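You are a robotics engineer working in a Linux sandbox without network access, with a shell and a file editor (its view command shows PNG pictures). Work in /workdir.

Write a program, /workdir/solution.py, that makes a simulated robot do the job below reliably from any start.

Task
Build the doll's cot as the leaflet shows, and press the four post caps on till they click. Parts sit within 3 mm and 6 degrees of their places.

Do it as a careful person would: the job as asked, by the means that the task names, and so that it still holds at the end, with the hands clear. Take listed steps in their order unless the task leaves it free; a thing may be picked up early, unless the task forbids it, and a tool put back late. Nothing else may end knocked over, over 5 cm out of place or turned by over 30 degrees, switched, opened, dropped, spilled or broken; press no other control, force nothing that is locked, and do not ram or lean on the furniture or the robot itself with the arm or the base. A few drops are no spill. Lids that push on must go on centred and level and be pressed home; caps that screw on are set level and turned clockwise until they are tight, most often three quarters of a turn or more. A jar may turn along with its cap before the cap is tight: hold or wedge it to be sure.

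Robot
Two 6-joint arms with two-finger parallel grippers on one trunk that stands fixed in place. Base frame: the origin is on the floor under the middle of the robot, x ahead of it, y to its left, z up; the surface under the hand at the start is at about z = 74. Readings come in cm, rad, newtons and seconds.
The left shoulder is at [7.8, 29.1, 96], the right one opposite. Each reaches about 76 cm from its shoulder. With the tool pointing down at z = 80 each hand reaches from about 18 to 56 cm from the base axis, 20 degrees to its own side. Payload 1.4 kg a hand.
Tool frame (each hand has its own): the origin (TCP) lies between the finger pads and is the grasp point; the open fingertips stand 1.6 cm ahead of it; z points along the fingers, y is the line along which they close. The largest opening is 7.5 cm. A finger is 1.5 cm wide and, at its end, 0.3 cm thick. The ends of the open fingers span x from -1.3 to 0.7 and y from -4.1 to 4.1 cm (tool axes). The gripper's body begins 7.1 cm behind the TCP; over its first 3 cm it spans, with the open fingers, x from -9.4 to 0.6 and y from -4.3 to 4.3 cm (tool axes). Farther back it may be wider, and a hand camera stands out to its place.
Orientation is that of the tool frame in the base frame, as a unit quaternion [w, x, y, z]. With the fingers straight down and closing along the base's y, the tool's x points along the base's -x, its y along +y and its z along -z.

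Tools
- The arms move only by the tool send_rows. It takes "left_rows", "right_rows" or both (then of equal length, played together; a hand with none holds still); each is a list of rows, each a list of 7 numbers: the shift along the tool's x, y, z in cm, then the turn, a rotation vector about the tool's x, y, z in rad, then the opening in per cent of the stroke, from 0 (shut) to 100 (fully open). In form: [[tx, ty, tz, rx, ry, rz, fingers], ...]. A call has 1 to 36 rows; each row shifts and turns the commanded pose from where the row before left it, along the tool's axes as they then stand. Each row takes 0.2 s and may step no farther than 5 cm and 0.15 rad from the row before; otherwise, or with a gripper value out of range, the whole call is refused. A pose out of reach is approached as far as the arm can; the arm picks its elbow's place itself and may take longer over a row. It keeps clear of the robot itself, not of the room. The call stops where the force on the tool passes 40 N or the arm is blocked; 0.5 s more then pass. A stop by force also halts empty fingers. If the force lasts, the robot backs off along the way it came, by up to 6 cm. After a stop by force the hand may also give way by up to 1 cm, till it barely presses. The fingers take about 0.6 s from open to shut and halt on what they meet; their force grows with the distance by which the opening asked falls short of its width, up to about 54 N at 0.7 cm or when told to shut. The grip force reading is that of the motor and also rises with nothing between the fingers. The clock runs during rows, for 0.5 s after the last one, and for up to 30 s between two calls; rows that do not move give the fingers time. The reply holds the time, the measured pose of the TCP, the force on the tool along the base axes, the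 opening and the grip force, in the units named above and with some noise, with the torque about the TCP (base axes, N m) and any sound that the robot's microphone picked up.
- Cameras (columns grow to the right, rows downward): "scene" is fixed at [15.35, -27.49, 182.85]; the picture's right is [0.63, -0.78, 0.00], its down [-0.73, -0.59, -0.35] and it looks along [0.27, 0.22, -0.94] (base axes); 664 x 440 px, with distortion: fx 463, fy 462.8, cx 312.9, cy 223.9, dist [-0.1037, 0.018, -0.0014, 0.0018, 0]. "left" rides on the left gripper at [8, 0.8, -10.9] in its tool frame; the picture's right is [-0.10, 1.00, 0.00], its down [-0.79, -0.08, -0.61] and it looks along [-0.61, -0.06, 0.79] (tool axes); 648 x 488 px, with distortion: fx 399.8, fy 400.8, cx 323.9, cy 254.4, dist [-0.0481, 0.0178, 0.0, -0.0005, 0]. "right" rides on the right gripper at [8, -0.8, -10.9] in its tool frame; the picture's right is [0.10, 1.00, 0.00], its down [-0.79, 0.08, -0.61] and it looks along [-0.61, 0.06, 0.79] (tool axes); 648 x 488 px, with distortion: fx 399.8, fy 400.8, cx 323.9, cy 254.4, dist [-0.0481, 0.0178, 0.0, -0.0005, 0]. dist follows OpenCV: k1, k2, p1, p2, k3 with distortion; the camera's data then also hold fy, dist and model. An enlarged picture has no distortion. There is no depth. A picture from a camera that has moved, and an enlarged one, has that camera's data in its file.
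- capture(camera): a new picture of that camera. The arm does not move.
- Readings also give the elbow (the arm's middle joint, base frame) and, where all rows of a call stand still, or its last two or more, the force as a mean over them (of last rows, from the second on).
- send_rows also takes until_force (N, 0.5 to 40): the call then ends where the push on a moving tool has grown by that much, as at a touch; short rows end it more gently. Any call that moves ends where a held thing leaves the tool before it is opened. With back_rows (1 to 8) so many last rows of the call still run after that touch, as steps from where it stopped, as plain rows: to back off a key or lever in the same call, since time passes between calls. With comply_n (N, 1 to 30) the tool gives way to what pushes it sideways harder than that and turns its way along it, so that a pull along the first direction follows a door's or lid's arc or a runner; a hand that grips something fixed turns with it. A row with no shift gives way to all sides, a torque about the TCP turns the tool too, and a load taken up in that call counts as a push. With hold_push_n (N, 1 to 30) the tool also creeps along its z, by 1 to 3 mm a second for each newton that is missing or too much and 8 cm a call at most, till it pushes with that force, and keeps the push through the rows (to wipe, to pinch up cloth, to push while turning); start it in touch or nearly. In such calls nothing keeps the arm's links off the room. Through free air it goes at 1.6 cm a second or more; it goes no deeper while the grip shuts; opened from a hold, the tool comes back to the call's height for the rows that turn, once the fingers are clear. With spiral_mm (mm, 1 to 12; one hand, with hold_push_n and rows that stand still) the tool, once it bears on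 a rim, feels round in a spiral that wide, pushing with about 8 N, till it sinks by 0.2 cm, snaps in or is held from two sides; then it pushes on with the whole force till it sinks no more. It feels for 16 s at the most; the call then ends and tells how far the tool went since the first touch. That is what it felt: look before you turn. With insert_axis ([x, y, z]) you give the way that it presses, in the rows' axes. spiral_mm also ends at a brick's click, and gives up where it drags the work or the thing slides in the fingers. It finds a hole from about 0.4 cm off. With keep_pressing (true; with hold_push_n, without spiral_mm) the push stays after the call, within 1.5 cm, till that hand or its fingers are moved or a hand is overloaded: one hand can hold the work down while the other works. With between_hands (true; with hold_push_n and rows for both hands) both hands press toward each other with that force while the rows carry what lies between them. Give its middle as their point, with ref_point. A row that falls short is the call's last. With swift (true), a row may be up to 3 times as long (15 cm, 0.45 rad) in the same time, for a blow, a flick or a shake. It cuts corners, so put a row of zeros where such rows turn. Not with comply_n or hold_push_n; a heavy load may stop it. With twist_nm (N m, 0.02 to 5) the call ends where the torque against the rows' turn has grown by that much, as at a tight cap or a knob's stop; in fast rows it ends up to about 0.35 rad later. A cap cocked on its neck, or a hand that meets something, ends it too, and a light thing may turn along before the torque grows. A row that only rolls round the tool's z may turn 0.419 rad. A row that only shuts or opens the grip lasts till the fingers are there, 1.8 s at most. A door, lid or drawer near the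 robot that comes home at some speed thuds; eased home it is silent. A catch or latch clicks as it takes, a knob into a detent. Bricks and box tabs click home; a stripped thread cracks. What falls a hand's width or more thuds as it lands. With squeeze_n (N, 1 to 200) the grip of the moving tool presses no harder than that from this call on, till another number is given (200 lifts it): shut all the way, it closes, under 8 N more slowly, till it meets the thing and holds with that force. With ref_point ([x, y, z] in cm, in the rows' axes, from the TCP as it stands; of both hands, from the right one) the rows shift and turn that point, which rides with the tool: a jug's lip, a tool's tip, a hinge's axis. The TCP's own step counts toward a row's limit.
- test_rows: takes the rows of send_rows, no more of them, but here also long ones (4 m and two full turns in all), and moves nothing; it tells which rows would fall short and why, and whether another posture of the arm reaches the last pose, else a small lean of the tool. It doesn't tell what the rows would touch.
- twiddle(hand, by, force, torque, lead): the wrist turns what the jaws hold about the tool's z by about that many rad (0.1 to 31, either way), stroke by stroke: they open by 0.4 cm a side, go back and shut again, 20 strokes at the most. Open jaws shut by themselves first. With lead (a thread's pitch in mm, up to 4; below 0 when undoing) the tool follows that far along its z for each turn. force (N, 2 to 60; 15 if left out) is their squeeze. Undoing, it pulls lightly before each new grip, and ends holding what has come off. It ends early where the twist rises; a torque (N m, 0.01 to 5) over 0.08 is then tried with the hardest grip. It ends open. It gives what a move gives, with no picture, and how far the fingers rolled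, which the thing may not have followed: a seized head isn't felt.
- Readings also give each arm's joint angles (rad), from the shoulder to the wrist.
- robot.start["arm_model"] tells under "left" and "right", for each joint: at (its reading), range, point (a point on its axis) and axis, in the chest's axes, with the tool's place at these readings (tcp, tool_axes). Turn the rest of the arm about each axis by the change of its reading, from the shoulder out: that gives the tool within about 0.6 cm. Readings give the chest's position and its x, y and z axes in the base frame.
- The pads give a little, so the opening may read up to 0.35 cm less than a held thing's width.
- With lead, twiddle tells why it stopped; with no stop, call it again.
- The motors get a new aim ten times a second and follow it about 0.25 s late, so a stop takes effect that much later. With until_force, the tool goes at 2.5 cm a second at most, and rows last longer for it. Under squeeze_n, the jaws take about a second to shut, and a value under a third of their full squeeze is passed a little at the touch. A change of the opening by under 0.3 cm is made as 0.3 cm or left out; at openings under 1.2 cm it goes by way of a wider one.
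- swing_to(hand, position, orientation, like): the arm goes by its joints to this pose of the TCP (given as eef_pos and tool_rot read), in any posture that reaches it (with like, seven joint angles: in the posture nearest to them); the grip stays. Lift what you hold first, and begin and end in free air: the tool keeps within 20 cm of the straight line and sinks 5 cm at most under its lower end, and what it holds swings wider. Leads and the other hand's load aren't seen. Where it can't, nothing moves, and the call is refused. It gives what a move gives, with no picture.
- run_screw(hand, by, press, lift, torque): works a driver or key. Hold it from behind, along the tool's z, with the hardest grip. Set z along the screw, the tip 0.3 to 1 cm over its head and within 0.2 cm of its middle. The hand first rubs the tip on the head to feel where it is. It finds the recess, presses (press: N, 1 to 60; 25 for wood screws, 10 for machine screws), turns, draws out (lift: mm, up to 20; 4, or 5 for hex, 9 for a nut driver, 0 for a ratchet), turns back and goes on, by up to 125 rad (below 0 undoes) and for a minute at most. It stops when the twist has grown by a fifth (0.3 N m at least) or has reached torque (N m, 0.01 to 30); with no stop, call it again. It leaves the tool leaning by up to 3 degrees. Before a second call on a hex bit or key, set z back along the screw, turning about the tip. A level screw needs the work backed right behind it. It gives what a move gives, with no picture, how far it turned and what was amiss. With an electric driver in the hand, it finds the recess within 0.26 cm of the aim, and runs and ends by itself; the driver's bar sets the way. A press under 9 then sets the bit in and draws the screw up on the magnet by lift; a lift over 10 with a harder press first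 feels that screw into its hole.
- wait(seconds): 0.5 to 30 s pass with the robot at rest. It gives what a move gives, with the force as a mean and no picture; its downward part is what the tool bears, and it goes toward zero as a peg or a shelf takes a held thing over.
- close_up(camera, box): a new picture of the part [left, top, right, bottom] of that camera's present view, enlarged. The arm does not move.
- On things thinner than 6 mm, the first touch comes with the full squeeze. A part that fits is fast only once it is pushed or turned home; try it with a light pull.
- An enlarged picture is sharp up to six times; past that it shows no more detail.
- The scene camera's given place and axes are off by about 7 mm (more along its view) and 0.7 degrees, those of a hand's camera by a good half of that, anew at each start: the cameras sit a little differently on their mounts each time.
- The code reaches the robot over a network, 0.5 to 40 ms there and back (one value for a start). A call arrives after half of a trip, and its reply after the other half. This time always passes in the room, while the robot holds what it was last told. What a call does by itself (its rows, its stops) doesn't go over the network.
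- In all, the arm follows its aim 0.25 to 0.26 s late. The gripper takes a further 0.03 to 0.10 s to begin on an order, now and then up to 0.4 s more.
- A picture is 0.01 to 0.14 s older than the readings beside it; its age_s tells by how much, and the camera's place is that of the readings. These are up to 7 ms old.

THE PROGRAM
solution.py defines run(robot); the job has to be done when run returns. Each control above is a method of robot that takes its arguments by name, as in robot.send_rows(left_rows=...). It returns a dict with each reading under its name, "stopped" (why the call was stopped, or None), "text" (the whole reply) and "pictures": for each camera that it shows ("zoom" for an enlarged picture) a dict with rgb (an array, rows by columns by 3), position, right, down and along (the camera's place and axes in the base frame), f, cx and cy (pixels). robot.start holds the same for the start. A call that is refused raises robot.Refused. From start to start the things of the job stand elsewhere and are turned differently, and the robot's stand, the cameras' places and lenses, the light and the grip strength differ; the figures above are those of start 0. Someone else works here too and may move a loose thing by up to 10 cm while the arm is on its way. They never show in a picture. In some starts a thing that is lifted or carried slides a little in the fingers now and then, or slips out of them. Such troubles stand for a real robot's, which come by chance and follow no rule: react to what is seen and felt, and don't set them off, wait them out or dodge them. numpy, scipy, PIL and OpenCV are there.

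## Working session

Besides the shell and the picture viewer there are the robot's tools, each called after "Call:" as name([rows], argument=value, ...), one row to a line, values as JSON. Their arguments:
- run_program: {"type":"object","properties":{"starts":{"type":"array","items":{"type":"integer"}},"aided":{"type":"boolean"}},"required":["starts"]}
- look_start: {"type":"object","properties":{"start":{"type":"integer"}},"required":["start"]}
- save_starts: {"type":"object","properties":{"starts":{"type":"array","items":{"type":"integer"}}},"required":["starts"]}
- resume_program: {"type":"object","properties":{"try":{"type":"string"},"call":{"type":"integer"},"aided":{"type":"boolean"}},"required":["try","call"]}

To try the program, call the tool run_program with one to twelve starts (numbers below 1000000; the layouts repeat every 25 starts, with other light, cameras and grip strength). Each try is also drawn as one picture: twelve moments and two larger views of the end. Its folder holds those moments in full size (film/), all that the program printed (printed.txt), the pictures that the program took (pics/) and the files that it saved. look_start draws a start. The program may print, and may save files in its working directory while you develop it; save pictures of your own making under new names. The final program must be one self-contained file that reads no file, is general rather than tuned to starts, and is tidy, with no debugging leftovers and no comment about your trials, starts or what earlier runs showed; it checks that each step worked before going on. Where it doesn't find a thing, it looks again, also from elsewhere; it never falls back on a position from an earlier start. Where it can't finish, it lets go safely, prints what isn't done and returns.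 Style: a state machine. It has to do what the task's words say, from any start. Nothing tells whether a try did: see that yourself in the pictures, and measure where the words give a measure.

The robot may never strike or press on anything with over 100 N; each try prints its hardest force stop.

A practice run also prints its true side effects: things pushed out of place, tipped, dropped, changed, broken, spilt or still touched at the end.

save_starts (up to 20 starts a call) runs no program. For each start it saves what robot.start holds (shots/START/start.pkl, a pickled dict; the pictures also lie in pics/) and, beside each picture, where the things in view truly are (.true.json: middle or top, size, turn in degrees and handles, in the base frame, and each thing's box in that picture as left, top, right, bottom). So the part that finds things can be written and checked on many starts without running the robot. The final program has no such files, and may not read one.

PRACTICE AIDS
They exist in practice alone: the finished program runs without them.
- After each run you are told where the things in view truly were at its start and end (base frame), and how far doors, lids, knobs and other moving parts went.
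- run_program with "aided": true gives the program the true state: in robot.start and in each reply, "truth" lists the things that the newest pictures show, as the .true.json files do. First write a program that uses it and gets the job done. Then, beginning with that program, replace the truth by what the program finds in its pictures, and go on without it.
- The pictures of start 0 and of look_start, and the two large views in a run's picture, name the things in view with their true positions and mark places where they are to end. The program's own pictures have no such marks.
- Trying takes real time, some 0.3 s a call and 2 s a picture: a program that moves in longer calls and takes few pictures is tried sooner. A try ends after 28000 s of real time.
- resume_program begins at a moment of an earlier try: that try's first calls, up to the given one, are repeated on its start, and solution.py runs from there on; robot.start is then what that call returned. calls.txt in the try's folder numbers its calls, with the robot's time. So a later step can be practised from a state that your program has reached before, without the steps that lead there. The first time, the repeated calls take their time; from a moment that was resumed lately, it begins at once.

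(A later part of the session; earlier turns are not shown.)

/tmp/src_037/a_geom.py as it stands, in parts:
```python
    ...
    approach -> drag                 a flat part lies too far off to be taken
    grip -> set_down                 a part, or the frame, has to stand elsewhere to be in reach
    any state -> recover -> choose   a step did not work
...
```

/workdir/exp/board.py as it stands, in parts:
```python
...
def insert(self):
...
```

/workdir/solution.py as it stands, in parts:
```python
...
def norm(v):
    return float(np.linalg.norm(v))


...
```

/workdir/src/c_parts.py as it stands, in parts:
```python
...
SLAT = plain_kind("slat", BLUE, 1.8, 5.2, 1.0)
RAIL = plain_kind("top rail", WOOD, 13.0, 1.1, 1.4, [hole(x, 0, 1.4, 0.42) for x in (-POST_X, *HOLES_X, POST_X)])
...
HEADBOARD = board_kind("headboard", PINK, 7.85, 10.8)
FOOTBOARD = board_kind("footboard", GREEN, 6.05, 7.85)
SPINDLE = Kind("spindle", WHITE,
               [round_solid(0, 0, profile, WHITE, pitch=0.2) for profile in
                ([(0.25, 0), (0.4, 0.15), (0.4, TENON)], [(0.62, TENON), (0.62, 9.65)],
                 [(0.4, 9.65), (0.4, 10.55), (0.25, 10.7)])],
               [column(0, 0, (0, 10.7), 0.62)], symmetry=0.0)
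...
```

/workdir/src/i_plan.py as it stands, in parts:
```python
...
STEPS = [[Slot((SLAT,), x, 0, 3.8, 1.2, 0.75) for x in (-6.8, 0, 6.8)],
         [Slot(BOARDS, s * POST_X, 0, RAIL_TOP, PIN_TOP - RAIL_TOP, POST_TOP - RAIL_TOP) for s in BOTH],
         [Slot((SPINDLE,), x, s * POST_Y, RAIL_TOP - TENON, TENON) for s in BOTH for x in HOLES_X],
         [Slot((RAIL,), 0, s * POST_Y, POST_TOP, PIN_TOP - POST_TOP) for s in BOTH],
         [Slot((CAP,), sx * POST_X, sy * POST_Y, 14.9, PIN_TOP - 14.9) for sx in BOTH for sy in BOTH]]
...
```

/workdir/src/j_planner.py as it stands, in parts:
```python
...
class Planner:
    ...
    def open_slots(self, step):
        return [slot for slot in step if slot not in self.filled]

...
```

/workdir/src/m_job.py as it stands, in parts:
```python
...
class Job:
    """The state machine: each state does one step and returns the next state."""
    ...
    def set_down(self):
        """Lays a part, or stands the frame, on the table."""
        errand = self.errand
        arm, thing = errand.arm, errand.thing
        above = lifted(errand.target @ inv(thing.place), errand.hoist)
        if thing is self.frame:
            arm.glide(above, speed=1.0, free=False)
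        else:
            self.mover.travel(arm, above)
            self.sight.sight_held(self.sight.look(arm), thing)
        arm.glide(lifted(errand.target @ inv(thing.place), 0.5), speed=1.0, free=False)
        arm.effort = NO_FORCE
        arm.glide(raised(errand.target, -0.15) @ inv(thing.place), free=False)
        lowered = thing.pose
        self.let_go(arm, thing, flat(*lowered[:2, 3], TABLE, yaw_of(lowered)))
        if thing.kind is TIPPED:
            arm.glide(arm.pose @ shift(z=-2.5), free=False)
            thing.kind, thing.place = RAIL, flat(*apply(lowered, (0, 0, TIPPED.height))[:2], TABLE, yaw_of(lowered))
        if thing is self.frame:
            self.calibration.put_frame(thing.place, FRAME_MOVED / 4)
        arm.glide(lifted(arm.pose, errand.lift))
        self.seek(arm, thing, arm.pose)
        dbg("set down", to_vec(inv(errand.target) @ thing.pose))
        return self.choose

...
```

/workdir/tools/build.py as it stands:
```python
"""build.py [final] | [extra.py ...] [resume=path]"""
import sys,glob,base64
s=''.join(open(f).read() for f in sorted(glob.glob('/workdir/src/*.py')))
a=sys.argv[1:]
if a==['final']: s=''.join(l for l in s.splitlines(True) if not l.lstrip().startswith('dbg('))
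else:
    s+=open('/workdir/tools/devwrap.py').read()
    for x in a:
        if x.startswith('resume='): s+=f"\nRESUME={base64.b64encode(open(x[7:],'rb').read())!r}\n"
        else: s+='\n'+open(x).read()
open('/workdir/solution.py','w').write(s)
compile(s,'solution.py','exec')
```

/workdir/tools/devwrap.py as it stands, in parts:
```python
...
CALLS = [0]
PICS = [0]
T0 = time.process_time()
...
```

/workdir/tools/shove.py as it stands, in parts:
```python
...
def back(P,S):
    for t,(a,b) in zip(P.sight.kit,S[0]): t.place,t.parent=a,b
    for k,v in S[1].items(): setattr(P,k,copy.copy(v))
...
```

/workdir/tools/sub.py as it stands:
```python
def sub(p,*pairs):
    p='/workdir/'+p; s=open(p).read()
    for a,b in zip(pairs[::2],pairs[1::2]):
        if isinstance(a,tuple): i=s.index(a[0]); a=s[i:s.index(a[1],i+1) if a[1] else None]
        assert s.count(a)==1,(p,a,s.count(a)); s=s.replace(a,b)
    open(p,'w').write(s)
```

```bash
cd /workdir; cat > exp/tip.py <<'E'
_init = Job.__init__
def init(self, robot):
    _init(self, robot)
    kit = self.sight.kit
    def put(kind, slots):
        for thing, slot in zip([t for t in kit if t.kind is kind], slots):
            thing.place, thing.parent = slot.place, self.frame
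            self.planner.filled[slot] = thing
    put(SLAT, STEPS[0]); put(HEADBOARD, STEPS[1][1:]); put(FOOTBOARD, STEPS[1][:1]); put(SPINDLE, STEPS[2]); put(RAIL, STEPS[3][:1])
    self.sight.astray |= {t for t in kit if t.kind is RAIL and t.place is None}
Job.__init__ = init
STOP = lambda job, state: not job.planner.open_slots(STEPS[3]) and state == job.choose or job.planner.setbacks > 3
END = lambda job: print("filled", len(job.planner.filled), CALLS, PICS, round(time.process_time()-T0))
E
python3 tools/build.py exp/tip.py
```

```text
(no output)
```

Call:
resume_program(try="037_start603", call=1244, aided=false)

```text
start 603: the program ran to its end; ended at 2196 s after 114 calls; force stops 0; side effects: none; picture: runs/038_start603/film.png
truly, at the start (base frame, cm): cot frame middle [60.9, -23.1, 82.0], turned 104.0 degrees; bed slat middle [35.0, -43.6, 74.5], turned -167.0 degrees; bed slat middle [60.0, -68.0, 74.5], turned -100.0 degrees; bed slat middle [63.4, -49.9, 74.5], turned 84.0 degrees; headboard middle [57.6, 9.1, 80.2], turned -125.0 degrees; footboard middle [53.3, 2.9, 78.7], turned -125.0 degrees; cot spindle middle [34.9, 5.1, 80.6], turned -169.0 degrees; cot spindle middle [35.7, 0.6, 80.6], turned -169.0 degrees; cot spindle middle [36.6, -3.8, 80.6], turned -169.0 degrees; cot spindle middle [37.4, -8.2, 80.6], turned -169.0 degrees; cot spindle middle [39.8, 6.0, 80.6], turned -169.0 degrees; cot spindle middle [40.6, 1.6, 80.6], turned -169.0 degrees; cot spindle middle [41.5, -2.9, 80.6], turned -169.0 degrees; cot spindle middle [42.3, -7.3, 80.6], turned -169.0 degrees; top rail middle [41.5, -55.0, 74.7], turned -90.0 degrees; top rail middle [49.4, -57.6, 74.7], turned -86.0 degrees
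truly, at the end (base frame, cm): cot frame middle [46.7, -26.1, 82.0], turned 46.0 degrees; bed slat middle [46.7, -26.2, 78.3], turned -134.0 degrees; bed slat middle [41.9, -31.0, 78.3], turned -134.0 degrees; bed slat middle [51.4, -21.3, 78.3], turned 46.0 degrees; headboard middle [54.9, -17.5, 84.4], turned -134.0 degrees; footboard middle [38.5, -34.7, 82.9], turned 46.0 degrees; cot spindle middle [56.0, -25.6, 83.2], turned 93.0 degrees; cot spindle middle [46.5, -35.5, 83.2], turned 70.0 degrees; cot spindle middle [40.4, -23.3, 83.2], turned 69.0 degrees; cot spindle middle [37.2, -26.6, 83.2], turned 113.0 degrees; cot spindle middle [46.8, -16.7, 83.2], turned -179.0 degrees; cot spindle middle [52.8, -28.9, 83.2], turned 70.0 degrees; cot spindle middle [49.7, -32.2, 83.2], turned 91.0 degrees; cot spindle middle [43.6, -20.0, 83.2], turned -156.0 degrees; top rail middle [42.1, -21.7, 88.2], turned 46.0 degrees; top rail middle [51.2, -30.6, 88.2], turned 46.0 degrees
filled 15 [114] [31] 21
```

```bash
cd /workdir; grep -E "either|==|set down|opening|TROUBLE|TEXT|HEARD|press|loose|held in" runs/038_start603/log.txt | cut -c1-170 | head -70
```

```text
[0 p0 1s] == survey
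[26 p11 6s]   either top rail 99 263 0.31 or 200 212 0.92
[26 p11 6s]   either top rail 77 235 0.23 or 189 201 0.92
[26 p11 6s]   either top rail 93 262 0.24 or 214 225 0.93
[26 p11 7s]   either tipped rail 239 268 0.83 or 166 334 0.3
[26 p11 7s]   either tipped rail 126 138 0.84 or 77 173 0.3
[26 p11 7s]   either tipped rail 215 226 0.93 or 119 260 0.33
[26 p11 7s]   either tipped rail 0 0 0.0 or 0 0 0.0
[26 p11 11s] == calibrate
[46 p19 13s]   either tipped rail 242 270 0.84 or 164 333 0.3
[46 p19 13s]   either tipped rail 131 140 0.88 or 74 167 0.31
[46 p19 13s]   either tipped rail 215 227 0.93 or 120 265 0.33
[46 p19 13s]   either tipped rail 254 272 0.89 or 232 299 0.64
[46 p19 18s] == choose
[46 p19 18s] == approach right tipped rail [ 41. -56.] to [ 52.8 -57.4  74.9] pitch 0.60 at [0.  0.  2.6] cost 2.2
[49 p20 18s]   either tipped rail 225 259 0.82 or 143 294 0.33
[49 p20 18s]   either tipped rail 250 260 0.95 or 144 297 0.31
[49 p20 18s]   loose tipped rail 20 n=260 0.96 0.95 0.92 x=0.8
[51 p21 19s]   either tipped rail 69 69 1.0 or 66 177 0.33
[51 p21 19s]   loose tipped rail 21 n=69 1.00 1.00 1.00 x=0.4
[51 p21 19s] == grip
[60 p21 19s] opening 1.34 1.4
[63 p21 19s] == set_down
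[66 p22 19s]   held in 22 n=97 0.99 0.99 0.97 x=0.7 [-0.009  0.014 -0.001 -0.002 -0.006 -0.002] ERR None
[75 p23 19s]   either top rail 333 378 0.83 or 162 226 0.65
[75 p23 19s]   either top rail 342 376 0.87 or 183 225 0.77
[75 p23 19s]   either top rail 342 376 0.87 or 171 223 0.72
[75 p23 19s]   loose top rail 23 n=376 0.91 0.87 0.23 x=0.4
[77 p24 20s]   either top rail 379 379 1.0 or 214 230 0.92
[77 p24 20s]   loose top rail 24 n=379 1.00 1.00 1.00 x=0.1
[77 p24 20s] set down [ 1.085 -1.329  0.101 -0.01  -1.288 -2.845]
[77 p24 20s] == choose
[77 p24 20s] == approach right top rail [ 51. -57.] to [ 0.   6.4 13.5] pitch 0.60 at [0.  0.  1.8] cost 2.6
[80 p25 20s]   either top rail 320 335 0.95 or 132 217 0.48
[80 p25 20s]   loose top rail 25 n=335 0.96 0.95 0.51 x=0.2
[82 p26 20s]   either top rail 174 181 0.96 or 58 116 0.49
[82 p26 20s]   loose top rail 26 n=181 0.96 0.96 0.35 x=0.2
[82 p26 20s] == grip
[90 p26 21s] opening 2.14 2.2
[91 p26 21s] == carry right top rail [ 51. -57.] to [ 0.   6.4 13.5] pitch 0.60 at [0.  0.  1.8] cost 2.6
[95 p28 21s]   held in 28 n=150 0.91 0.88 0.80 x=0.8 [-0.019 -0.006 -0.021 -0.     0.007 -0.001] ERR None
[97 p29 21s]   held in 29 n=174 0.96 0.85 0.89 x=0.3 [-0.023 -0.004 -0.022 -0.     0.008 -0.001] ERR None
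[97 p29 21s] == enter
[103 p30 21s]   held in 30 n=174 0.95 0.85 0.88 x=0.2 [-0.026 -0.004 -0.022 -0.     0.009 -0.001] ERR None
[108 p30 21s]   press -1.3515110018716285
[108 p30 21s] == seat
[113 p30 21s] == check
[114 p31 21s] == go_on
[114 p31 21s] == choose
```

View /workdir/runs/038_start603/film.png

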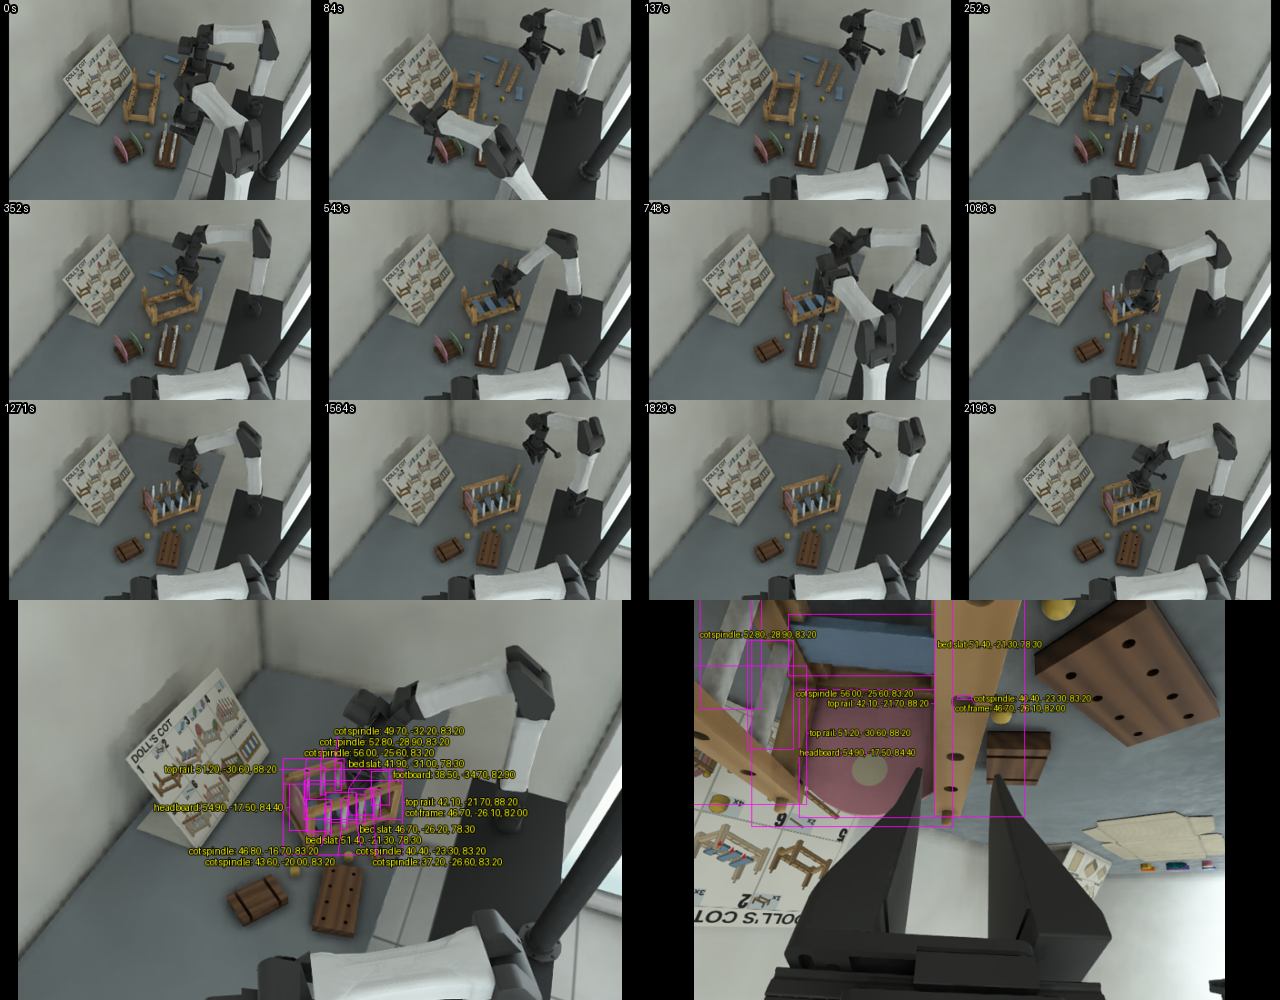

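```bash
cd /workdir; cat > /tmp/e.py <<'E'
import sys; sys.path.insert(0,'tools')
from sub import sub
sub('src/a_geom.py', 'a part, or the frame, has to stand elsewhere to be in reach', 'a part or the frame has to stand elsewhere, or a fallen rail lies on its edge')
sub('src/m_job.py', '"""Lays a part, or stands the frame, on the table."""', '"""Lays a part, or stands the frame, on the table. A tipped rail falls flat as the fingers draw back."""')
E
python3 /tmp/e.py; python3 tools/build.py final; python3 -m py_compile solution.py; grep -n -E "dbg|truth|pickle|open\(" solution.py; awk 'length>120' solution.py; diff /tmp/final_037.py solution.py | grep -c '^[<>]'; cp solution.py /tmp/final_039.py; T=dry timeout 100 bash tools/pt.sh 17 2>&1 | tail -2 | cut -c1-200; cmp solution.py /tmp/final_039.py
```

```text
42
17: t t t d d e e e e e e e e l l <frame carry 77> <frame enter 78> p p p p {The cot is built.} [3319, 519] 14s
```

Call:
run_program(starts=[700,702,704,705,707,709,711,714,719,720,722,724], aided=false)

```text
start 700: the program ran to its end; ended at 1675 s after 1201 calls; force stops 0; side effects: none; picture: runs/039_start700/film.png
truly, at the start (base frame, cm): cot frame middle [44.6, -11.2, 82.0], turned -93.0 degrees; bed slat middle [55.6, -32.3, 74.5], turned -122.0 degrees; bed slat middle [30.4, -31.4, 74.5], turned -132.0 degrees; bed slat middle [70.0, -45.5, 74.5], turned -161.0 degrees; headboard middle [57.3, 23.2, 80.2], turned -55.0 degrees; footboard middle [61.7, 17.0, 78.7], turned -55.0 degrees; cot spindle middle [33.5, 26.5, 80.6], turned 166.0 degrees; cot spindle middle [32.4, 22.2, 80.6], turned 166.0 degrees; cot spindle middle [31.3, 17.8, 80.6], turned 166.0 degrees; cot spindle middle [30.2, 13.4, 80.6],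 turned 166.0 degrees; cot spindle middle [38.3, 25.3, 80.6], turned 166.0 degrees; cot spindle middle [37.2, 21.0, 80.6], turned 166.0 degrees; cot spindle middle [36.1, 16.6, 80.6], turned 166.0 degrees; cot spindle middle [35.1, 12.2, 80.6], turned 166.0 degrees; top rail middle [38.2, -39.8, 74.7], turned -90.0 degrees; top rail middle [43.4, -44.4, 74.7], turned -96.0 degrees
truly, at the end (base frame, cm): cot frame middle [35.7, -8.0, 82.0], turned -105.0 degrees; bed slat middle [37.5, -1.4, 78.3], turned -105.0 degrees; bed slat middle [35.7, -8.0, 78.3], turned -105.0 degrees; bed slat middle [34.0, -14.6, 78.3], turned -105.0 degrees; headboard middle [32.7, -19.5, 84.4], turned -105.0 degrees; footboard middle [38.7, 3.5, 82.9], turned -105.0 degrees; cot spindle middle [43.6, -2.9, 83.2], turned 75.0 degrees; cot spindle middle [41.3, -11.8, 83.2], turned -173.0 degrees; cot spindle middle [40.1, -16.3, 83.2], turned -172.0 degrees; cot spindle middle [31.2, 0.3, 83.2], turned 98.0 degrees; cot spindle middle [30.1, -4.2, 83.2], turned 30.0 degrees; cot spindle middle [42.4, -7.4, 83.2], turned 98.0 degrees; top rail middle [29.5, -6.4, 88.2], turned 75.0 degrees; top rail middle [41.9, -9.6, 88.2], turned 75.0 degrees; post cap middle [26.5, -17.9, 90.1], turned -137.0 degrees; post cap middle [44.9, 1.9, 90.1], turned 44.0 degrees
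Setback: the spindle does not go in.
The cot is built.

start 702: the program ran to its end; ended at 1620 s after 1168 calls; force stops 0; side effects: none; picture: runs/039_start702/film.png
truly, at the start (base frame, cm): cot frame middle [52.9, -7.0, 82.0], turned -97.0 degrees; bed slat middle [54.6, -55.9, 74.5], turned 116.0 degrees; bed slat middle [56.2, -40.1, 74.5], turned -92.0 degrees; bed slat middle [62.3, -33.3, 74.5], turned 101.0 degrees; headboard middle [60.0, 26.1, 80.2], turned -92.0 degrees; footboard middle [59.8, 18.5, 78.7], turned -92.0 degrees; cot spindle middle [39.9, 26.7, 80.6], turned -168.0 degrees; cot spindle middle [40.9, 22.3, 80.6], turned -168.0 degrees; cot spindle middle [41.8, 17.9, 80.6], turned -168.0 degrees; cot spindle middle [42.8, 13.5, 80.6], turned -168.0 degrees; cot spindle middle [44.8, 27.8, 80.6], turned -168.0 degrees; cot spindle middle [45.8, 23.4, 80.6], turned -168.0 degrees; cot spindle middle [46.7, 19.0, 80.6], turned -168.0 degrees; cot spindle middle [47.7, 14.6, 80.6], turned -168.0 degrees; top rail middle [39.0, -34.3, 74.7], turned -97.0 degrees; top rail middle [73.2, -45.8, 74.7], turned 177.0 degrees
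truly, at the end (base frame, cm): cot frame middle [43.6, -6.7, 82.0], turned -90.0 degrees; bed slat middle [43.5, -6.7, 78.3], turned 90.0 degrees; bed slat middle [43.7, 0.1, 78.3], turned -91.0 degrees; bed slat middle [43.6, -13.6, 78.3], turned 90.0 degrees; headboard middle [43.6, -18.6, 84.4], turned 90.0 degrees; footboard middle [43.7, 5.2, 82.9], turned -90.0 degrees; cot spindle middle [37.2, -9.0, 83.2], turned 156.0 degrees; cot spindle middle [50.0, -9.1, 83.2], turned 135.0 degrees; cot spindle middle [50.1, 0.2, 83.2], turned -91.0 degrees; cot spindle middle [50.0, -13.6, 83.2], turned 135.0 degrees; cot spindle middle [37.3, 0.2, 83.2], turned -158.0 degrees; cot spindle middle [37.2, -4.4, 83.2], turned 158.0 degrees; cot spindle middle [50.1, -4.4, 83.2], turned -90.0 degrees; cot spindle middle [37.2, -13.6, 83.2], turned 157.0 degrees; top rail middle [37.2, -6.7, 88.2], turned -90.0 degrees; top rail middle [50.0, -6.7, 88.2], turned -90.0 degrees
Setback: the hand is held up at the top rail.
Setback: the right arm fell short.
The cot is built.

start 704: the program ran to its end; ended at 1390 s after 982 calls; force stops 0; side effects: none; picture: runs/039_start704/film.png
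truly, at the start (base frame, cm): cot frame middle [42.9, -4.9, 82.0], turned -94.0 degrees; bed slat middle [58.6, 1.7, 74.5], turned -50.0 degrees; bed slat middle [65.8, -32.9, 74.5], turned -82.0 degrees; bed slat middle [44.9, -46.4, 74.5], turned 7.0 degrees; headboard middle [56.8, 24.6, 80.2], turned -81.0 degrees; footboard middle [58.0, 17.0, 78.7], turned -81.0 degrees; cot spindle middle [38.7, 31.8, 80.6], turned 176.0 degrees; cot spindle middle [38.4, 27.4, 80.6], turned 176.0 degrees; cot spindle middle [38.1, 22.9, 80.6], turned 176.0 degrees; cot spindle middle [37.8, 18.4, 80.6], turned 176.0 degrees; cot spindle middle [43.7, 31.5, 80.6], turned 176.0 degrees; cot spindle middle [43.4, 27.0, 80.6], turned 176.0 degrees; cot spindle middle [43.1, 22.5, 80.6], turned 176.0 degrees; cot spindle middle [42.7, 18.0, 80.6], turned 176.0 degrees; top rail middle [35.1, -51.2, 74.7], turned 106.0 degrees; top rail middle [27.7, -22.8, 74.7], turned -95.0 degrees
truly, at the end (base frame, cm): cot frame middle [42.7, -4.9, 82.0], turned -94.0 degrees; bed slat middle [42.2, -11.6, 78.3], turned -94.0 degrees; bed slat middle [42.7, -4.8, 78.3], turned -94.0 degrees; headboard middle [43.5, 7.0, 84.4], turned -94.0 degrees; footboard middle [41.9, -16.7, 82.9], turned -94.0 degrees; cot spindle middle [36.8, 2.5, 83.2], turned 64.0 degrees; cot spindle middle [36.5, -2.1, 83.2], turned 154.0 degrees; cot spindle middle [49.3, -3.0, 83.2], turned -93.0 degrees; cot spindle middle [48.7, -12.1, 83.2], turned 131.0 degrees; cot spindle middle [36.2, -6.7, 83.2], turned 109.0 degrees; cot spindle middle [49.0, -7.6, 83.2], turned -142.0 degrees; cot spindle middle [35.9, -11.3, 83.2], turned 110.0 degrees; top rail middle [49.1, -5.2, 88.2], turned -94.0 degrees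; top rail middle [36.3, -4.5, 88.2], turned -94.0 degrees; post cap middle [49.9, 6.6, 90.1], turned -158.0 degrees; post cap middle [37.1, 7.4, 90.1], turned 130.0 degrees
The cot is built.

start 705: the program ran to its end; ended at 1400 s after 1012 calls; force stops 0; side effects: none; picture: runs/039_start705/film.png
truly, at the start (base frame, cm): cot frame middle [37.0, -24.7, 82.0], turned -102.0 degrees; bed slat middle [47.3, -46.3, 74.5], turned 63.0 degrees; bed slat middle [58.4, -42.3, 74.5], turned -162.0 degrees; bed slat middle [63.5, -59.7, 74.5], turned 18.0 degrees; headboard middle [50.1, 6.1, 80.2], turned -86.0 degrees; footboard middle [50.7, -1.5, 78.7], turned -86.0 degrees; cot spindle middle [34.6, 16.6, 80.6], turned 180.0 degrees; cot spindle middle [34.6, 12.1, 80.6], turned 180.0 degrees; cot spindle middle [34.6, 7.6, 80.6], turned 180.0 degrees; cot spindle middle [34.6, 3.1, 80.6], turned 180.0 degrees; cot spindle middle [39.6, 16.6, 80.6], turned 180.0 degrees; cot spindle middle [39.6, 12.1, 80.6], turned 180.0 degrees; cot spindle middle [39.6, 7.6, 80.6], turned 180.0 degrees; cot spindle middle [39.6, 3.1, 80.6], turned 180.0 degrees; top rail middle [29.7, -56.5, 74.7], turned -96.0 degrees; top rail middle [41.0, -65.4, 74.7], turned 71.0 degrees
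truly, at the end (base frame, cm): cot frame middle [39.3, -20.7, 82.0], turned -119.0 degrees; bed slat middle [42.6, -14.8, 78.3], turned 60.0 degrees; bed slat middle [36.0, -26.8, 78.3], turned -119.0 degrees; bed slat middle [39.2, -20.7, 78.3], turned 61.0 degrees; headboard middle [33.5, -31.1, 84.4], turned -119.0 degrees; footboard middle [45.2, -10.4, 82.9], turned -119.0 degrees; cot spindle middle [41.5, -29.9, 83.2], turned 83.0 degrees; cot spindle middle [46.0, -21.9, 83.2], turned 84.0 degrees; cot spindle middle [34.8, -15.6, 83.2], turned 174.0 degrees; cot spindle middle [30.3, -23.6, 83.2], turned 38.0 degrees; cot spindle middle [37.1, -11.6, 83.2], turned 170.0 degrees; cot spindle middle [43.8, -25.9, 83.2], turned 84.0 degrees; cot spindle middle [48.2, -17.8, 83.2], turned 167.0 degrees; cot spindle middle [32.6, -19.6, 83.2], turned -142.0 degrees; top rail middle [33.7, -17.6, 88.2], turned 61.0 degrees; top rail middle [44.9, -23.8, 88.2], turned -119.0 degrees
Setback: the right arm stopped in row 6 (right hand): the held thing left the tool; the commanded pose is now the measured one.
The cot is built.

start 707: the program ran to its end; ended at 1336 s after 902 calls; force stops 0; side effects: none; picture: runs/039_start707/film.png
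truly, at the start (base frame, cm): cot frame middle [38.5, -9.7, 82.0], turned -94.0 degrees; bed slat middle [58.4, -7.5, 74.5], turned 168.0 degrees; bed slat middle [56.9, -35.8, 74.5], turned 170.0 degrees; bed slat middle [53.0, -50.9, 74.5], turned -176.0 degrees; headboard middle [53.5, 18.1, 80.2], turned -99.0 degrees; footboard middle [52.3, 10.6, 78.7], turned -99.0 degrees; cot spindle middle [31.6, 33.2, 80.6], turned 168.0 degrees; cot spindle middle [30.7, 28.8, 80.6], turned 168.0 degrees; cot spindle middle [29.8, 24.4, 80.6], turned 168.0 degrees; cot spindle middle [28.8, 20.0, 80.6], turned 168.0 degrees; cot spindle middle [36.5, 32.2, 80.6], turned 168.0 degrees; cot spindle middle [35.6, 27.8, 80.6], turned 168.0 degrees; cot spindle middle [34.6, 23.4, 80.6], turned 168.0 degrees; cot spindle middle [33.7, 19.0, 80.6], turned 168.0 degrees; top rail middle [35.7, -44.7, 74.7], turned 81.0 degrees; top rail middle [24.7, -30.7, 74.7], turned 85.0 degrees
truly, at the end (base frame, cm): cot frame middle [44.1, -9.1, 82.0], turned -92.0 degrees; bed slat middle [44.3, -2.3, 78.3], turned 88.0 degrees; bed slat middle [44.0, -9.1, 78.3], turned -92.0 degrees; bed slat middle [43.9, -15.9, 78.3], turned -92.0 degrees; headboard middle [44.5, 2.8, 84.4], turned -92.0 degrees; footboard middle [43.7, -21.0, 82.9], turned -92.0 degrees; cot spindle middle [50.7, -2.4, 83.2], turned -114.0 degrees; cot spindle middle [37.9, -2.0, 83.2], turned 133.0 degrees; cot spindle middle [50.2, -16.3, 83.2], turned 111.0 degrees; cot spindle middle [50.6, -7.0, 83.2], turned 133.0 degrees; cot spindle middle [37.7, -6.6, 83.2], turned 43.0 degrees; cot spindle middle [37.6, -11.2, 83.2], turned 21.0 degrees; cot spindle middle [37.5, -15.8, 83.2], turned 111.0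 degrees; cot spindle middle [50.4, -11.6, 83.2], turned 88.0 degrees; top rail middle [50.5, -9.3, 88.2], turned -92.0 degrees; top rail middle [37.7, -8.9, 88.2], turned 88.0 degrees
The cot is built.

start 709: the program ran to its end; ended at 1386 s after 953 calls; force stops 0; side effects: none; picture: runs/039_start709/film.png
truly, at the start (base frame, cm): cot frame middle [43.0, -3.6, 82.0], turned -82.0 degrees; bed slat middle [48.6, -28.9, 74.5], turned 90.0 degrees; bed slat middle [54.5, -39.6, 74.5], turned -18.0 degrees; bed slat middle [62.4, -51.3, 74.5], turned -90.0 degrees; headboard middle [62.3, 26.8, 80.2], turned -124.0 degrees; footboard middle [58.1, 20.5, 78.7], turned -124.0 degrees; cot spindle middle [31.0, 36.2, 80.6], turned -161.0 degrees; cot spindle middle [32.4, 31.9, 80.6], turned -161.0 degrees; cot spindle middle [33.9, 27.7, 80.6], turned -161.0 degrees; cot spindle middle [35.3, 23.4, 80.6], turned -161.0 degrees; cot spindle middle [35.7, 37.8, 80.6], turned -161.0 degrees; cot spindle middle [37.2, 33.5, 80.6], turned -161.0 degrees; cot spindle middle [38.6, 29.3, 80.6], turned -161.0 degrees; cot spindle middle [40.1, 25.0, 80.6], turned -161.0 degrees; top rail middle [38.0, -34.5, 74.7], turned -90.0 degrees; top rail middle [28.7, -22.7, 74.7], turned -92.0 degrees
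truly, at the end (base frame, cm): cot frame middle [39.1, 4.2, 82.0], turned -75.0 degrees; bed slat middle [40.9, -2.3, 78.3], turned 105.0 degrees; bed slat middle [37.4, 10.8, 78.3], turned -75.0 degrees; bed slat middle [39.1, 4.2, 78.3], turned -75.0 degrees; headboard middle [42.1, -7.3, 84.4], turned -75.0 degrees; footboard middle [36.0, 15.7, 82.9], turned -75.0 degrees; cot spindle middle [31.1, 9.2, 83.2], turned -165.0 degrees; cot spindle middle [33.5, 0.3, 83.2], turned -165.0 degrees; cot spindle middle [32.3, 4.8, 83.2], turned -120.0 degrees; cot spindle middle [45.8, 3.6, 83.2], turned -98.0 degrees; cot spindle middle [43.5, 12.5, 83.2], turned -165.0 degrees; cot spindle middle [44.6, 8.1, 83.2], turned -97.0 degrees; cot spindle middle [34.6, -4.1, 83.2], turned 128.0 degrees; cot spindle middle [47.0, -0.8, 83.2], turned 127.0 degrees; top rail middle [32.9, 2.5, 88.2], turned 105.0 degrees; top rail middle [45.2, 5.8, 88.2], turned -75.0 degrees
The cot is built.

start 711: the program ran to its end; ended at 1601 s after 1205 calls; force stops 0; side effects: none; picture: runs/039_start711/film.png
truly, at the start (base frame, cm): cot frame middle [48.1, -11.5, 82.0], turned -166.0 degrees; bed slat middle [60.0, -29.0, 74.5], turned -33.0 degrees; bed slat middle [62.7, -44.9, 74.5], turned -62.0 degrees; bed slat middle [52.3, -61.8, 74.5], turned 37.0 degrees; headboard middle [58.0, 18.1, 80.2], turned -92.0 degrees; footboard middle [57.7, 10.5, 78.7], turned -92.0 degrees; cot spindle middle [35.8, 24.0, 80.6], turned -169.0 degrees; cot spindle middle [36.7, 19.6, 80.6], turned -169.0 degrees; cot spindle middle [37.6, 15.2, 80.6], turned -169.0 degrees; cot spindle middle [38.5, 10.8, 80.6], turned -169.0 degrees; cot spindle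 middle [40.7, 25.0, 80.6], turned -169.0 degrees; cot spindle middle [41.6, 20.6, 80.6], turned -169.0 degrees; cot spindle middle [42.5, 16.2, 80.6], turned -169.0 degrees; cot spindle middle [43.4, 11.8, 80.6], turned -169.0 degrees; top rail middle [36.5, -47.7, 74.7], turned -97.0 degrees; top rail middle [43.7, -47.6, 74.7], turned -84.0 degrees
truly, at the end (base frame, cm): cot frame middle [43.0, -10.6, 82.0], turned -119.0 degrees; bed slat middle [46.2, -4.5, 78.3], turned -119.0 degrees; bed slat middle [43.1, -10.6, 78.3], turned -119.0 degrees; bed slat middle [39.7, -16.4, 78.3], turned 61.0 degrees; headboard middle [37.3, -21.0, 84.4], turned -119.0 degrees; footboard middle [48.6, -0.1, 82.9], turned -119.0 degrees; cot spindle middle [40.7, -1.4, 83.2], turned 40.0 degrees; cot spindle middle [47.5, -15.6, 83.2], turned -119.0 degrees; cot spindle middle [45.3, -19.7, 83.2], turned -141.0 degrees; cot spindle middle [49.7, -11.6, 83.2], turned 106.0 degrees; cot spindle middle [34.1, -13.5, 83.2], turned -164.0 degrees; cot spindle middle [36.3, -9.5, 83.2], turned 174.0 degrees; cot spindle middle [38.5, -5.5, 83.2], turned 174.0 degrees; cot spindle middle [51.9, -7.6, 83.2], turned -164.0 degrees; top rail middle [37.4, -7.5, 88.2], turned 61.0 degrees; top rail middle [48.6, -13.6, 88.2], turned 61.0 degrees
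The cot is built.

start 714: the program ran to its end; ended at 1844 s after 1426 calls; force stops 0; side effects: none; picture: runs/039_start714/film.png
truly, at the start (base frame, cm): cot frame middle [53.6, -6.2, 82.0], turned 3.0 degrees; bed slat middle [46.5, -27.6, 74.5], turned 2.0 degrees; bed slat middle [65.4, -36.7, 74.5], turned -89.0 degrees; bed slat middle [53.5, -44.3, 74.5], turned -117.0 degrees; headboard middle [58.1, 26.3, 80.2], turned -119.0 degrees; footboard middle [54.4, 19.6, 78.7], turned -119.0 degrees; cot spindle middle [35.2, 36.1, 80.6], turned 175.0 degrees; cot spindle middle [34.8, 31.6, 80.6], turned 175.0 degrees; cot spindle middle [34.5, 27.1, 80.6], turned 175.0 degrees; cot spindle middle [34.1, 22.7, 80.6], turned 175.0 degrees; cot spindle middle [40.2, 35.7, 80.6], turned 175.0 degrees; cot spindle middle [39.8, 31.2, 80.6], turned 175.0 degrees; cot spindle middle [39.4, 26.7, 80.6], turned 175.0 degrees; cot spindle middle [39.1, 22.2, 80.6], turned 175.0 degrees; top rail middle [41.5, -35.0, 74.7], turned -90.0 degrees; top rail middle [48.8, -55.3, 74.7], turned -5.0 degrees
truly, at the end (base frame, cm): cot frame middle [40.4, 3.7, 82.0], turned 89.0 degrees; bed slat middle [40.3, -3.1, 78.3], turned 89.0 degrees; bed slat middle [40.4, 3.7, 78.3], turned -90.0 degrees; headboard middle [40.3, -8.1, 84.4], turned -91.0 degrees; footboard middle [40.5, 15.6, 82.9], turned -91.0 degrees; cot spindle middle [34.0, 1.5, 83.2], turned 112.0 degrees; cot spindle middle [34.0, 6.1, 83.2], turned 157.0 degrees; cot spindle middle [46.7, -3.2, 83.2], turned -157.0 degrees; cot spindle middle [46.8, 10.6, 83.2], turned 89.0 degrees; cot spindle middle [33.9, -3.1, 83.2], turned -180.0 degrees; cot spindle middle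 [46.8, 6.0, 83.2], turned 112.0 degrees; cot spindle middle [46.8, 1.3, 83.2], turned 113.0 degrees; top rail middle [46.8, 3.6, 88.2], turned 89.0 degrees; top rail middle [34.0, 3.8, 88.2], turned 89.0 degrees; post cap middle [46.9, 15.6, 90.1], turned 98.0 degrees; post cap middle [34.1, 15.7, 90.1], turned 179.0 degrees
Setback: the top rail does not go in.
Setback: the top rail does not go in.
Setback: the top rail does not go in.
The cot is built.

start 719: the program ran to its end; ended at 1342 s after 954 calls; force stops 0; side effects: none; picture: runs/039_start719/film.png
truly, at the start (base frame, cm): cot frame middle [41.3, -18.4, 82.0], turned 0.0 degrees; bed slat middle [45.5, -34.3, 74.5], turned -52.0 degrees; bed slat middle [39.3, -65.0, 74.5], turned -22.0 degrees; bed slat middle [49.9, -46.9, 74.5], turned -79.0 degrees; headboard middle [51.4, 19.0, 80.2], turned -86.0 degrees; footboard middle [51.9, 11.5, 78.7], turned -86.0 degrees; cot spindle middle [33.5, 24.5, 80.6], turned 165.0 degrees; cot spindle middle [32.4, 20.2, 80.6], turned 165.0 degrees; cot spindle middle [31.2, 15.8, 80.6], turned 165.0 degrees; cot spindle middle [30.0, 11.5, 80.6], turned 165.0 degrees; cot spindle middle [38.3, 23.2, 80.6], turned 165.0 degrees; cot spindle middle [37.2, 18.9, 80.6], turned 165.0 degrees; cot spindle middle [36.0, 14.5, 80.6], turned 165.0 degrees; cot spindle middle [34.9, 10.2, 80.6], turned 165.0 degrees; top rail middle [31.5, -48.8, 74.7], turned -91.0 degrees; top rail middle [36.1, -43.4, 74.7], turned -87.0 degrees
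truly, at the end (base frame, cm): cot frame middle [40.5, -13.6, 82.0], turned 0.0 degrees; bed slat middle [40.4, -13.5, 78.3], turned 0.0 degrees; bed slat middle [47.2, -13.7, 78.3], turned -180.0 degrees; bed slat middle [33.6, -13.7, 78.3], turned 0.0 degrees; headboard middle [28.6, -13.5, 84.4], turned 180.0 degrees; footboard middle [52.3, -13.6, 82.9], turned 0.0 degrees; cot spindle middle [42.8, -7.2, 83.2], turned -135.0 degrees; cot spindle middle [38.2, -20.0, 83.2], turned 178.0 degrees; cot spindle middle [47.4, -20.0, 83.2], turned 89.0 degrees; cot spindle middle [42.8, -20.0, 83.2], turned 90.0 degrees; cot spindle middle [38.2, -7.2, 83.2], turned 45.0 degrees; cot spindle middle [33.6, -7.2, 83.2], turned 91.0 degrees; cot spindle middle [47.4, -7.2, 83.2], turned 90.0 degrees; cot spindle middle [33.6, -20.0, 83.2], turned 112.0 degrees; top rail middle [40.5, -20.0, 88.2], turned 0.0 degrees; top rail middle [40.4, -7.2, 88.2], turned 0.0 degrees
The cot is built.

start 720: the program ran to its end; ended at 1430 s after 974 calls; force stops 0; side effects: none; picture: runs/039_start720/film.png
truly, at the start (base frame, cm): cot frame middle [49.4, -20.0, 82.0], turned -38.0 degrees; bed slat middle [64.9, -38.5, 74.5], turned -100.0 degrees; bed slat middle [57.0, -50.2, 74.5], turned 74.0 degrees; bed slat middle [63.4, -62.2, 74.5], turned -92.0 degrees; headboard middle [60.2, 12.7, 80.2], turned -96.0 degrees; footboard middle [59.5, 5.1, 78.7], turned -96.0 degrees; cot spindle middle [41.3, 21.3, 80.6], turned -171.0 degrees; cot spindle middle [41.9, 16.9, 80.6], turned -171.0 degrees; cot spindle middle [42.6, 12.4, 80.6], turned -171.0 degrees; cot spindle middle [43.3, 8.0, 80.6], turned -171.0 degrees; cot spindle middle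 [46.2, 22.1, 80.6], turned -171.0 degrees; cot spindle middle [46.9, 17.6, 80.6], turned -171.0 degrees; cot spindle middle [47.5, 13.2, 80.6], turned -171.0 degrees; cot spindle middle [48.2, 8.7, 80.6], turned -171.0 degrees; top rail middle [45.2, -51.2, 74.7], turned -102.0 degrees; top rail middle [33.7, -59.0, 74.7], turned -94.0 degrees
truly, at the end (base frame, cm): cot frame middle [44.6, -16.9, 82.0], turned -15.0 degrees; bed slat middle [51.1, -18.7, 78.3], turned -14.0 degrees; bed slat middle [37.9, -15.2, 78.3], turned 165.0 degrees; bed slat middle [44.6, -16.9, 78.3], turned -14.0 degrees; headboard middle [33.1, -13.9, 84.4], turned 165.0 degrees; footboard middle [56.2, -19.9, 82.9], turned -15.0 degrees; cot spindle middle [52.9, -12.5, 83.2], turned -149.0 degrees; cot spindle middle [45.2, -23.7, 83.2], turned -149.0 degrees; cot spindle middle [40.7, -22.5, 83.2], turned 143.0 degrees; cot spindle middle [49.6, -24.8, 83.2], turned 98.0 degrees; cot spindle middle [48.4, -11.3, 83.2], turned -149.0 degrees; cot spindle middle [44.0, -10.1, 83.2], turned -149.0 degrees; cot spindle middle [39.5, -9.0, 83.2], turned -104.0 degrees; cot spindle middle [36.3, -21.3, 83.2], turned 142.0 degrees; top rail middle [46.2, -10.7, 88.2], turned -15.0 degrees; top rail middle [42.9, -23.1, 88.2], turned -15.0 degrees
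The cot is built.

start 722: the program ran to its end; ended at 1369 s after 1035 calls; force stops 0; side effects: none; picture: runs/039_start722/film.png
truly, at the start (base frame, cm): cot frame middle [41.5, -24.5, 82.0], turned -90.0 degrees; bed slat middle [53.9, -41.3, 74.5], turned -7.0 degrees; bed slat middle [60.5, -59.3, 74.5], turned -140.0 degrees; bed slat middle [46.7, -70.3, 74.5], turned -178.0 degrees; headboard middle [50.8, 9.9, 80.2], turned -92.0 degrees; footboard middle [50.6, 2.3, 78.7], turned -92.0 degrees; cot spindle middle [34.7, 7.5, 80.6], turned 173.0 degrees; cot spindle middle [34.2, 3.0, 80.6], turned 173.0 degrees; cot spindle middle [33.6, -1.4, 80.6], turned 173.0 degrees; cot spindle middle [33.1, -5.9, 80.6], turned 173.0 degrees; cot spindle middle [39.6, 6.9, 80.6], turned 173.0 degrees; cot spindle middle [39.1, 2.4, 80.6], turned 173.0 degrees; cot spindle middle [38.6, -2.0, 80.6], turned 173.0 degrees; cot spindle middle [38.0, -6.5, 80.6], turned 173.0 degrees; top rail middle [30.3, -57.3, 74.7], turned -89.0 degrees; top rail middle [39.1, -54.9, 74.7], turned 93.0 degrees
truly, at the end (base frame, cm): cot frame middle [40.4, -25.3, 82.0], turned -133.0 degrees; bed slat middle [45.1, -20.5, 78.3], turned 46.0 degrees; bed slat middle [40.3, -25.3, 78.3], turned -133.0 degrees; bed slat middle [35.6, -30.2, 78.3], turned -133.0 degrees; headboard middle [48.6, -16.7, 84.4], turned -133.0 degrees; footboard middle [32.2, -34.0, 82.9], turned -134.0 degrees; cot spindle middle [37.3, -19.3, 83.2], turned 159.0 degrees; cot spindle middle [40.5, -15.9, 83.2], turned 137.0 degrees; cot spindle middle [43.4, -31.4, 83.2], turned 47.0 degrees; cot spindle middle [31.0, -25.9, 83.2], turned 91.0 degrees; cot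 spindle middle [49.8, -24.7, 83.2], turned 137.0 degrees; cot spindle middle [46.6, -28.1, 83.2], turned 91.0 degrees; cot spindle middle [34.1, -22.6, 83.2], turned 136.0 degrees; cot spindle middle [40.3, -34.7, 83.2], turned 47.0 degrees; top rail middle [35.8, -20.9, 88.2], turned 47.0 degrees; top rail middle [45.0, -29.8, 88.2], turned -133.0 degrees
The cot is built.

start 724: the program ran to its end; ended at 1690 s after 1290 calls; force stops 0; side effects: none; picture: runs/039_start724/film.png
truly, at the start (base frame, cm): cot frame middle [41.5, -19.5, 82.0], turned -90.0 degrees; bed slat middle [23.9, -23.7, 74.5], turned -27.0 degrees; bed slat middle [62.3, -47.8, 74.5], turned -71.0 degrees; bed slat middle [47.0, -57.1, 74.5], turned 132.0 degrees; headboard middle [52.0, 8.4, 80.2], turned -102.0 degrees; footboard middle [50.4, 1.0, 78.7], turned -102.0 degrees; cot spindle middle [26.7, 18.1, 80.6], turned -146.0 degrees; cot spindle middle [29.2, 14.4, 80.6], turned -146.0 degrees; cot spindle middle [31.8, 10.7, 80.6], turned -146.0 degrees; cot spindle middle [34.3, 7.0, 80.6], turned -146.0 degrees; cot spindle middle [30.8, 21.0, 80.6], turned -146.0 degrees; cot spindle middle [33.3, 17.3, 80.6], turned -146.0 degrees; cot spindle middle [35.9, 13.6, 80.6], turned -146.0 degrees; cot spindle middle [38.4, 9.9, 80.6], turned -146.0 degrees; top rail middle [31.6, -47.7, 74.7], turned -90.0 degrees; top rail middle [37.4, -47.3, 74.7], turned 87.0 degrees
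truly, at the end (base frame, cm): cot frame middle [40.7, -19.9, 82.0], turned -93.0 degrees; bed slat middle [40.7, -20.0, 78.3], turned -94.0 degrees; bed slat middle [40.4, -26.7, 78.3], turned -93.0 degrees; bed slat middle [41.1, -13.1, 78.3], turned 86.0 degrees; headboard middle [41.4, -8.1, 84.4], turned -94.0 degrees; footboard middle [40.0, -31.8, 82.9], turned -93.0 degrees; cot spindle middle [46.7, -27.2, 83.2], turned 154.0 degrees; cot spindle middle [47.3, -18.0, 83.2], turned 176.0 degrees; cot spindle middle [34.5, -17.3, 83.2], turned 115.0 degrees; cot spindle middle [33.9, -26.5, 83.2], turned 65.0 degrees; cot spindle middle [34.7, -12.7, 83.2], turned -161.0 degrees; cot spindle middle [34.2, -21.8, 83.2], turned -117.0 degrees; cot spindle middle [47.0, -22.6, 83.2], turned 154.0 degrees; top rail middle [47.1, -20.3, 88.2], turned -93.0 degrees; top rail middle [34.3, -19.6, 88.2], turned -93.0 degrees; post cap middle [47.8, -8.4, 90.1], turned -163.0 degrees
Setback: the top rail does not go in.
Setback: the hand is held up over the post cap.
Setback: the right arm fell short.
The cot is built.
```

```bash
cd /workdir; ls runs/039_start700/film | tr '\n' ' '; cat > /tmp/meas.py <<'E'
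import numpy as np, math
D={700:((35.7,-8.0,-105),[(37.5,-1.4),(35.7,-8.0),(34.0,-14.6),(32.7,-19.5),(38.7,3.5),(43.6,-2.9),(41.3,-11.8),(40.1,-16.3),(31.2,0.3),(30.1,-4.2),(42.4,-7.4),(29.5,-6.4),(41.9,-9.6),(26.5,-17.9),(44.9,1.9)]),
702:((43.6,-6.7,-90),[(43.5,-6.7),(43.7,0.1),(43.6,-13.6),(43.6,-18.6),(43.7,5.2),(37.2,-9.0),(50.0,-9.1),(50.1,0.2),(50.0,-13.6),(37.3,0.2),(37.2,-4.4),(50.1,-4.4),(37.2,-13.6),(37.2,-6.7),(50.0,-6.7)]),
704:((42.7,-4.9,-94),[(42.2,-11.6),(42.7,-4.8),(43.5,7.0),(41.9,-16.7),(36.8,2.5),(36.5,-2.1),(49.3,-3.0),(48.7,-12.1),(36.2,-6.7),(49.0,-7.6),(35.9,-11.3),(49.1,-5.2),(36.3,-4.5),(49.9,6.6),(37.1,7.4)]),
705:((39.3,-20.7,-119),[(42.6,-14.8),(36.0,-26.8),(39.2,-20.7),(33.5,-31.1),(45.2,-10.4),(41.5,-29.9),(46.0,-21.9),(34.8,-15.6),(30.3,-23.6),(37.1,-11.6),(43.8,-25.9),(48.2,-17.8),(32.6,-19.6),(33.7,-17.6),(44.9,-23.8)]),
707:((44.1,-9.1,-92),[(44.3,-2.3),(44.0,-9.1),(43.9,-15.9),(44.5,2.8),(43.7,-21.0),(50.7,-2.4),(37.9,-2.0),(50.2,-16.3),(50.6,-7.0),(37.7,-6.6),(37.6,-11.2),(37.5,-15.8),(50.4,-11.6),(50.5,-9.3),(37.7,-8.9)]),
709:((39.1,4.2,-75),[(40.9,-2.3),(37.4,10.8),(39.1,4.2),(42.1,-7.3),(36.0,15.7),(31.1,9.2),(33.5,0.3),(32.3,4.8),(45.8,3.6),(43.5,12.5),(44.6,8.1),(34.6,-4.1),(47.0,-0.8),(32.9,2.5),(45.2,5.8)]),
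711:((43.0,-10.6,-119),[(46.2,-4.5),(43.1,-10.6),(39.7,-16.4),(37.3,-21.0),(48.6,-0.1),(40.7,-1.4),(47.5,-15.6),(45.3,-19.7),(49.7,-11.6),(34.1,-13.5),(36.3,-9.5),(38.5,-5.5),(51.9,-7.6),(37.4,-7.5),(48.6,-13.6)]),
714:((40.4,3.7,89),[(40.3,-3.1),(40.4,3.7),(40.3,-8.1),(40.5,15.6),(34.0,1.5),(34.0,6.1),(46.7,-3.2),(46.8,10.6),(33.9,-3.1),(46.8,6.0),(46.8,1.3),(46.8,3.6),(34.0,3.8),(46.9,15.6),(34.1,15.7)]),
719:((40.5,-13.6,0),[(40.4,-13.5),(47.2,-13.7),(33.6,-13.7),(28.6,-13.5),(52.3,-13.6),(42.8,-7.2),(38.2,-20.0),(47.4,-20.0),(42.8,-20.0),(38.2,-7.2),(33.6,-7.2),(47.4,-7.2),(33.6,-20.0),(40.5,-20.0),(40.4,-7.2)]),
720:((44.6,-16.9,-15),[(51.1,-18.7),(37.9,-15.2),(44.6,-16.9),(33.1,-13.9),(56.2,-19.9),(52.9,-12.5),(45.2,-23.7),(40.7,-22.5),(49.6,-24.8),(48.4,-11.3),(44.0,-10.1),(39.5,-9.0),(36.3,-21.3),(46.2,-10.7),(42.9,-23.1)]),
722:((40.4,-25.3,-133),[(45.1,-20.5),(40.3,-25.3),(35.6,-30.2),(48.6,-16.7),(32.2,-34.0),(37.3,-19.3),(40.5,-15.9),(43.4,-31.4),(31.0,-25.9),(49.8,-24.7),(46.6,-28.1),(34.1,-22.6),(40.3,-34.7),(35.8,-20.9),(45.0,-29.8)]),
724:((40.7,-19.9,-93),[(40.7,-20.0),(40.4,-26.7),(41.1,-13.1),(41.4,-8.1),(40.0,-31.8),(46.7,-27.2),(47.3,-18.0),(34.5,-17.3),(33.9,-26.5),(34.7,-12.7),(34.2,-21.8),(47.0,-22.6),(47.1,-20.3),(34.3,-19.6),(47.8,-8.4)])}
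S=np.array([(x,0) for x in(-6.8,0,6.8,-11.9,11.9)]+[(x,y) for x in(-6.9,-2.3,2.3,6.9,0,-11.9,11.9) for y in(-6.4,6.4)])
for s,((x,y,a),P) in D.items():
    a=math.radians(a); R=np.array([[math.cos(a),-math.sin(a)],[math.sin(a),math.cos(a)]])
    L=(np.array(P)-(x,y))@R; print(s, round(np.linalg.norm(L[:,None]-S,axis=2).min(1).max(),2), end='; ')
E
python3 /tmp/meas.py; python3 - <<'E'
import cv2,glob,numpy as np
ims=[]
for d in sorted(glob.glob('/workdir/runs/039_start*')):
    im=cv2.imread(d+'/film.png'); f=sorted(glob.glob(d+'/film/*.png'))
    im=cv2.imread([x for x in f if 'end' not in x][-1]); h,w=im.shape[:2]
    im=cv2.resize(im[int(.18*h):int(.85*h),int(.27*w):int(.8*w)],(400,330),interpolation=cv2.INTER_CUBIC); cv2.putText(im,d[-3:],(8,24),0,0.8,(0,255,255),2); ims.append(im)
cv2.imwrite('/tmp/ends.png',np.vstack([np.hstack(ims[i:i+4]) for i in range(0,12,4)]))
E
cmp solution.py /tmp/final_039.py && cmp solution.py runs/039_start700/solution.py && echo same
```

```text
00_0s.png 01_41s.png 02_118s.png 03_193s.png 04_277s.png 05_393s.png 06_603s.png 07_831s.png 08_1026s.png 09_1205s.png 10_1492s.png 11_1675s.png 700 0.11; 702 0.1; 704 0.16; 705 0.17; 707 0.1; 709 0.11; 711 0.19; 714 0.16; 719 0.14; 720 0.14; 722 0.18; 724 0.11; same
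```

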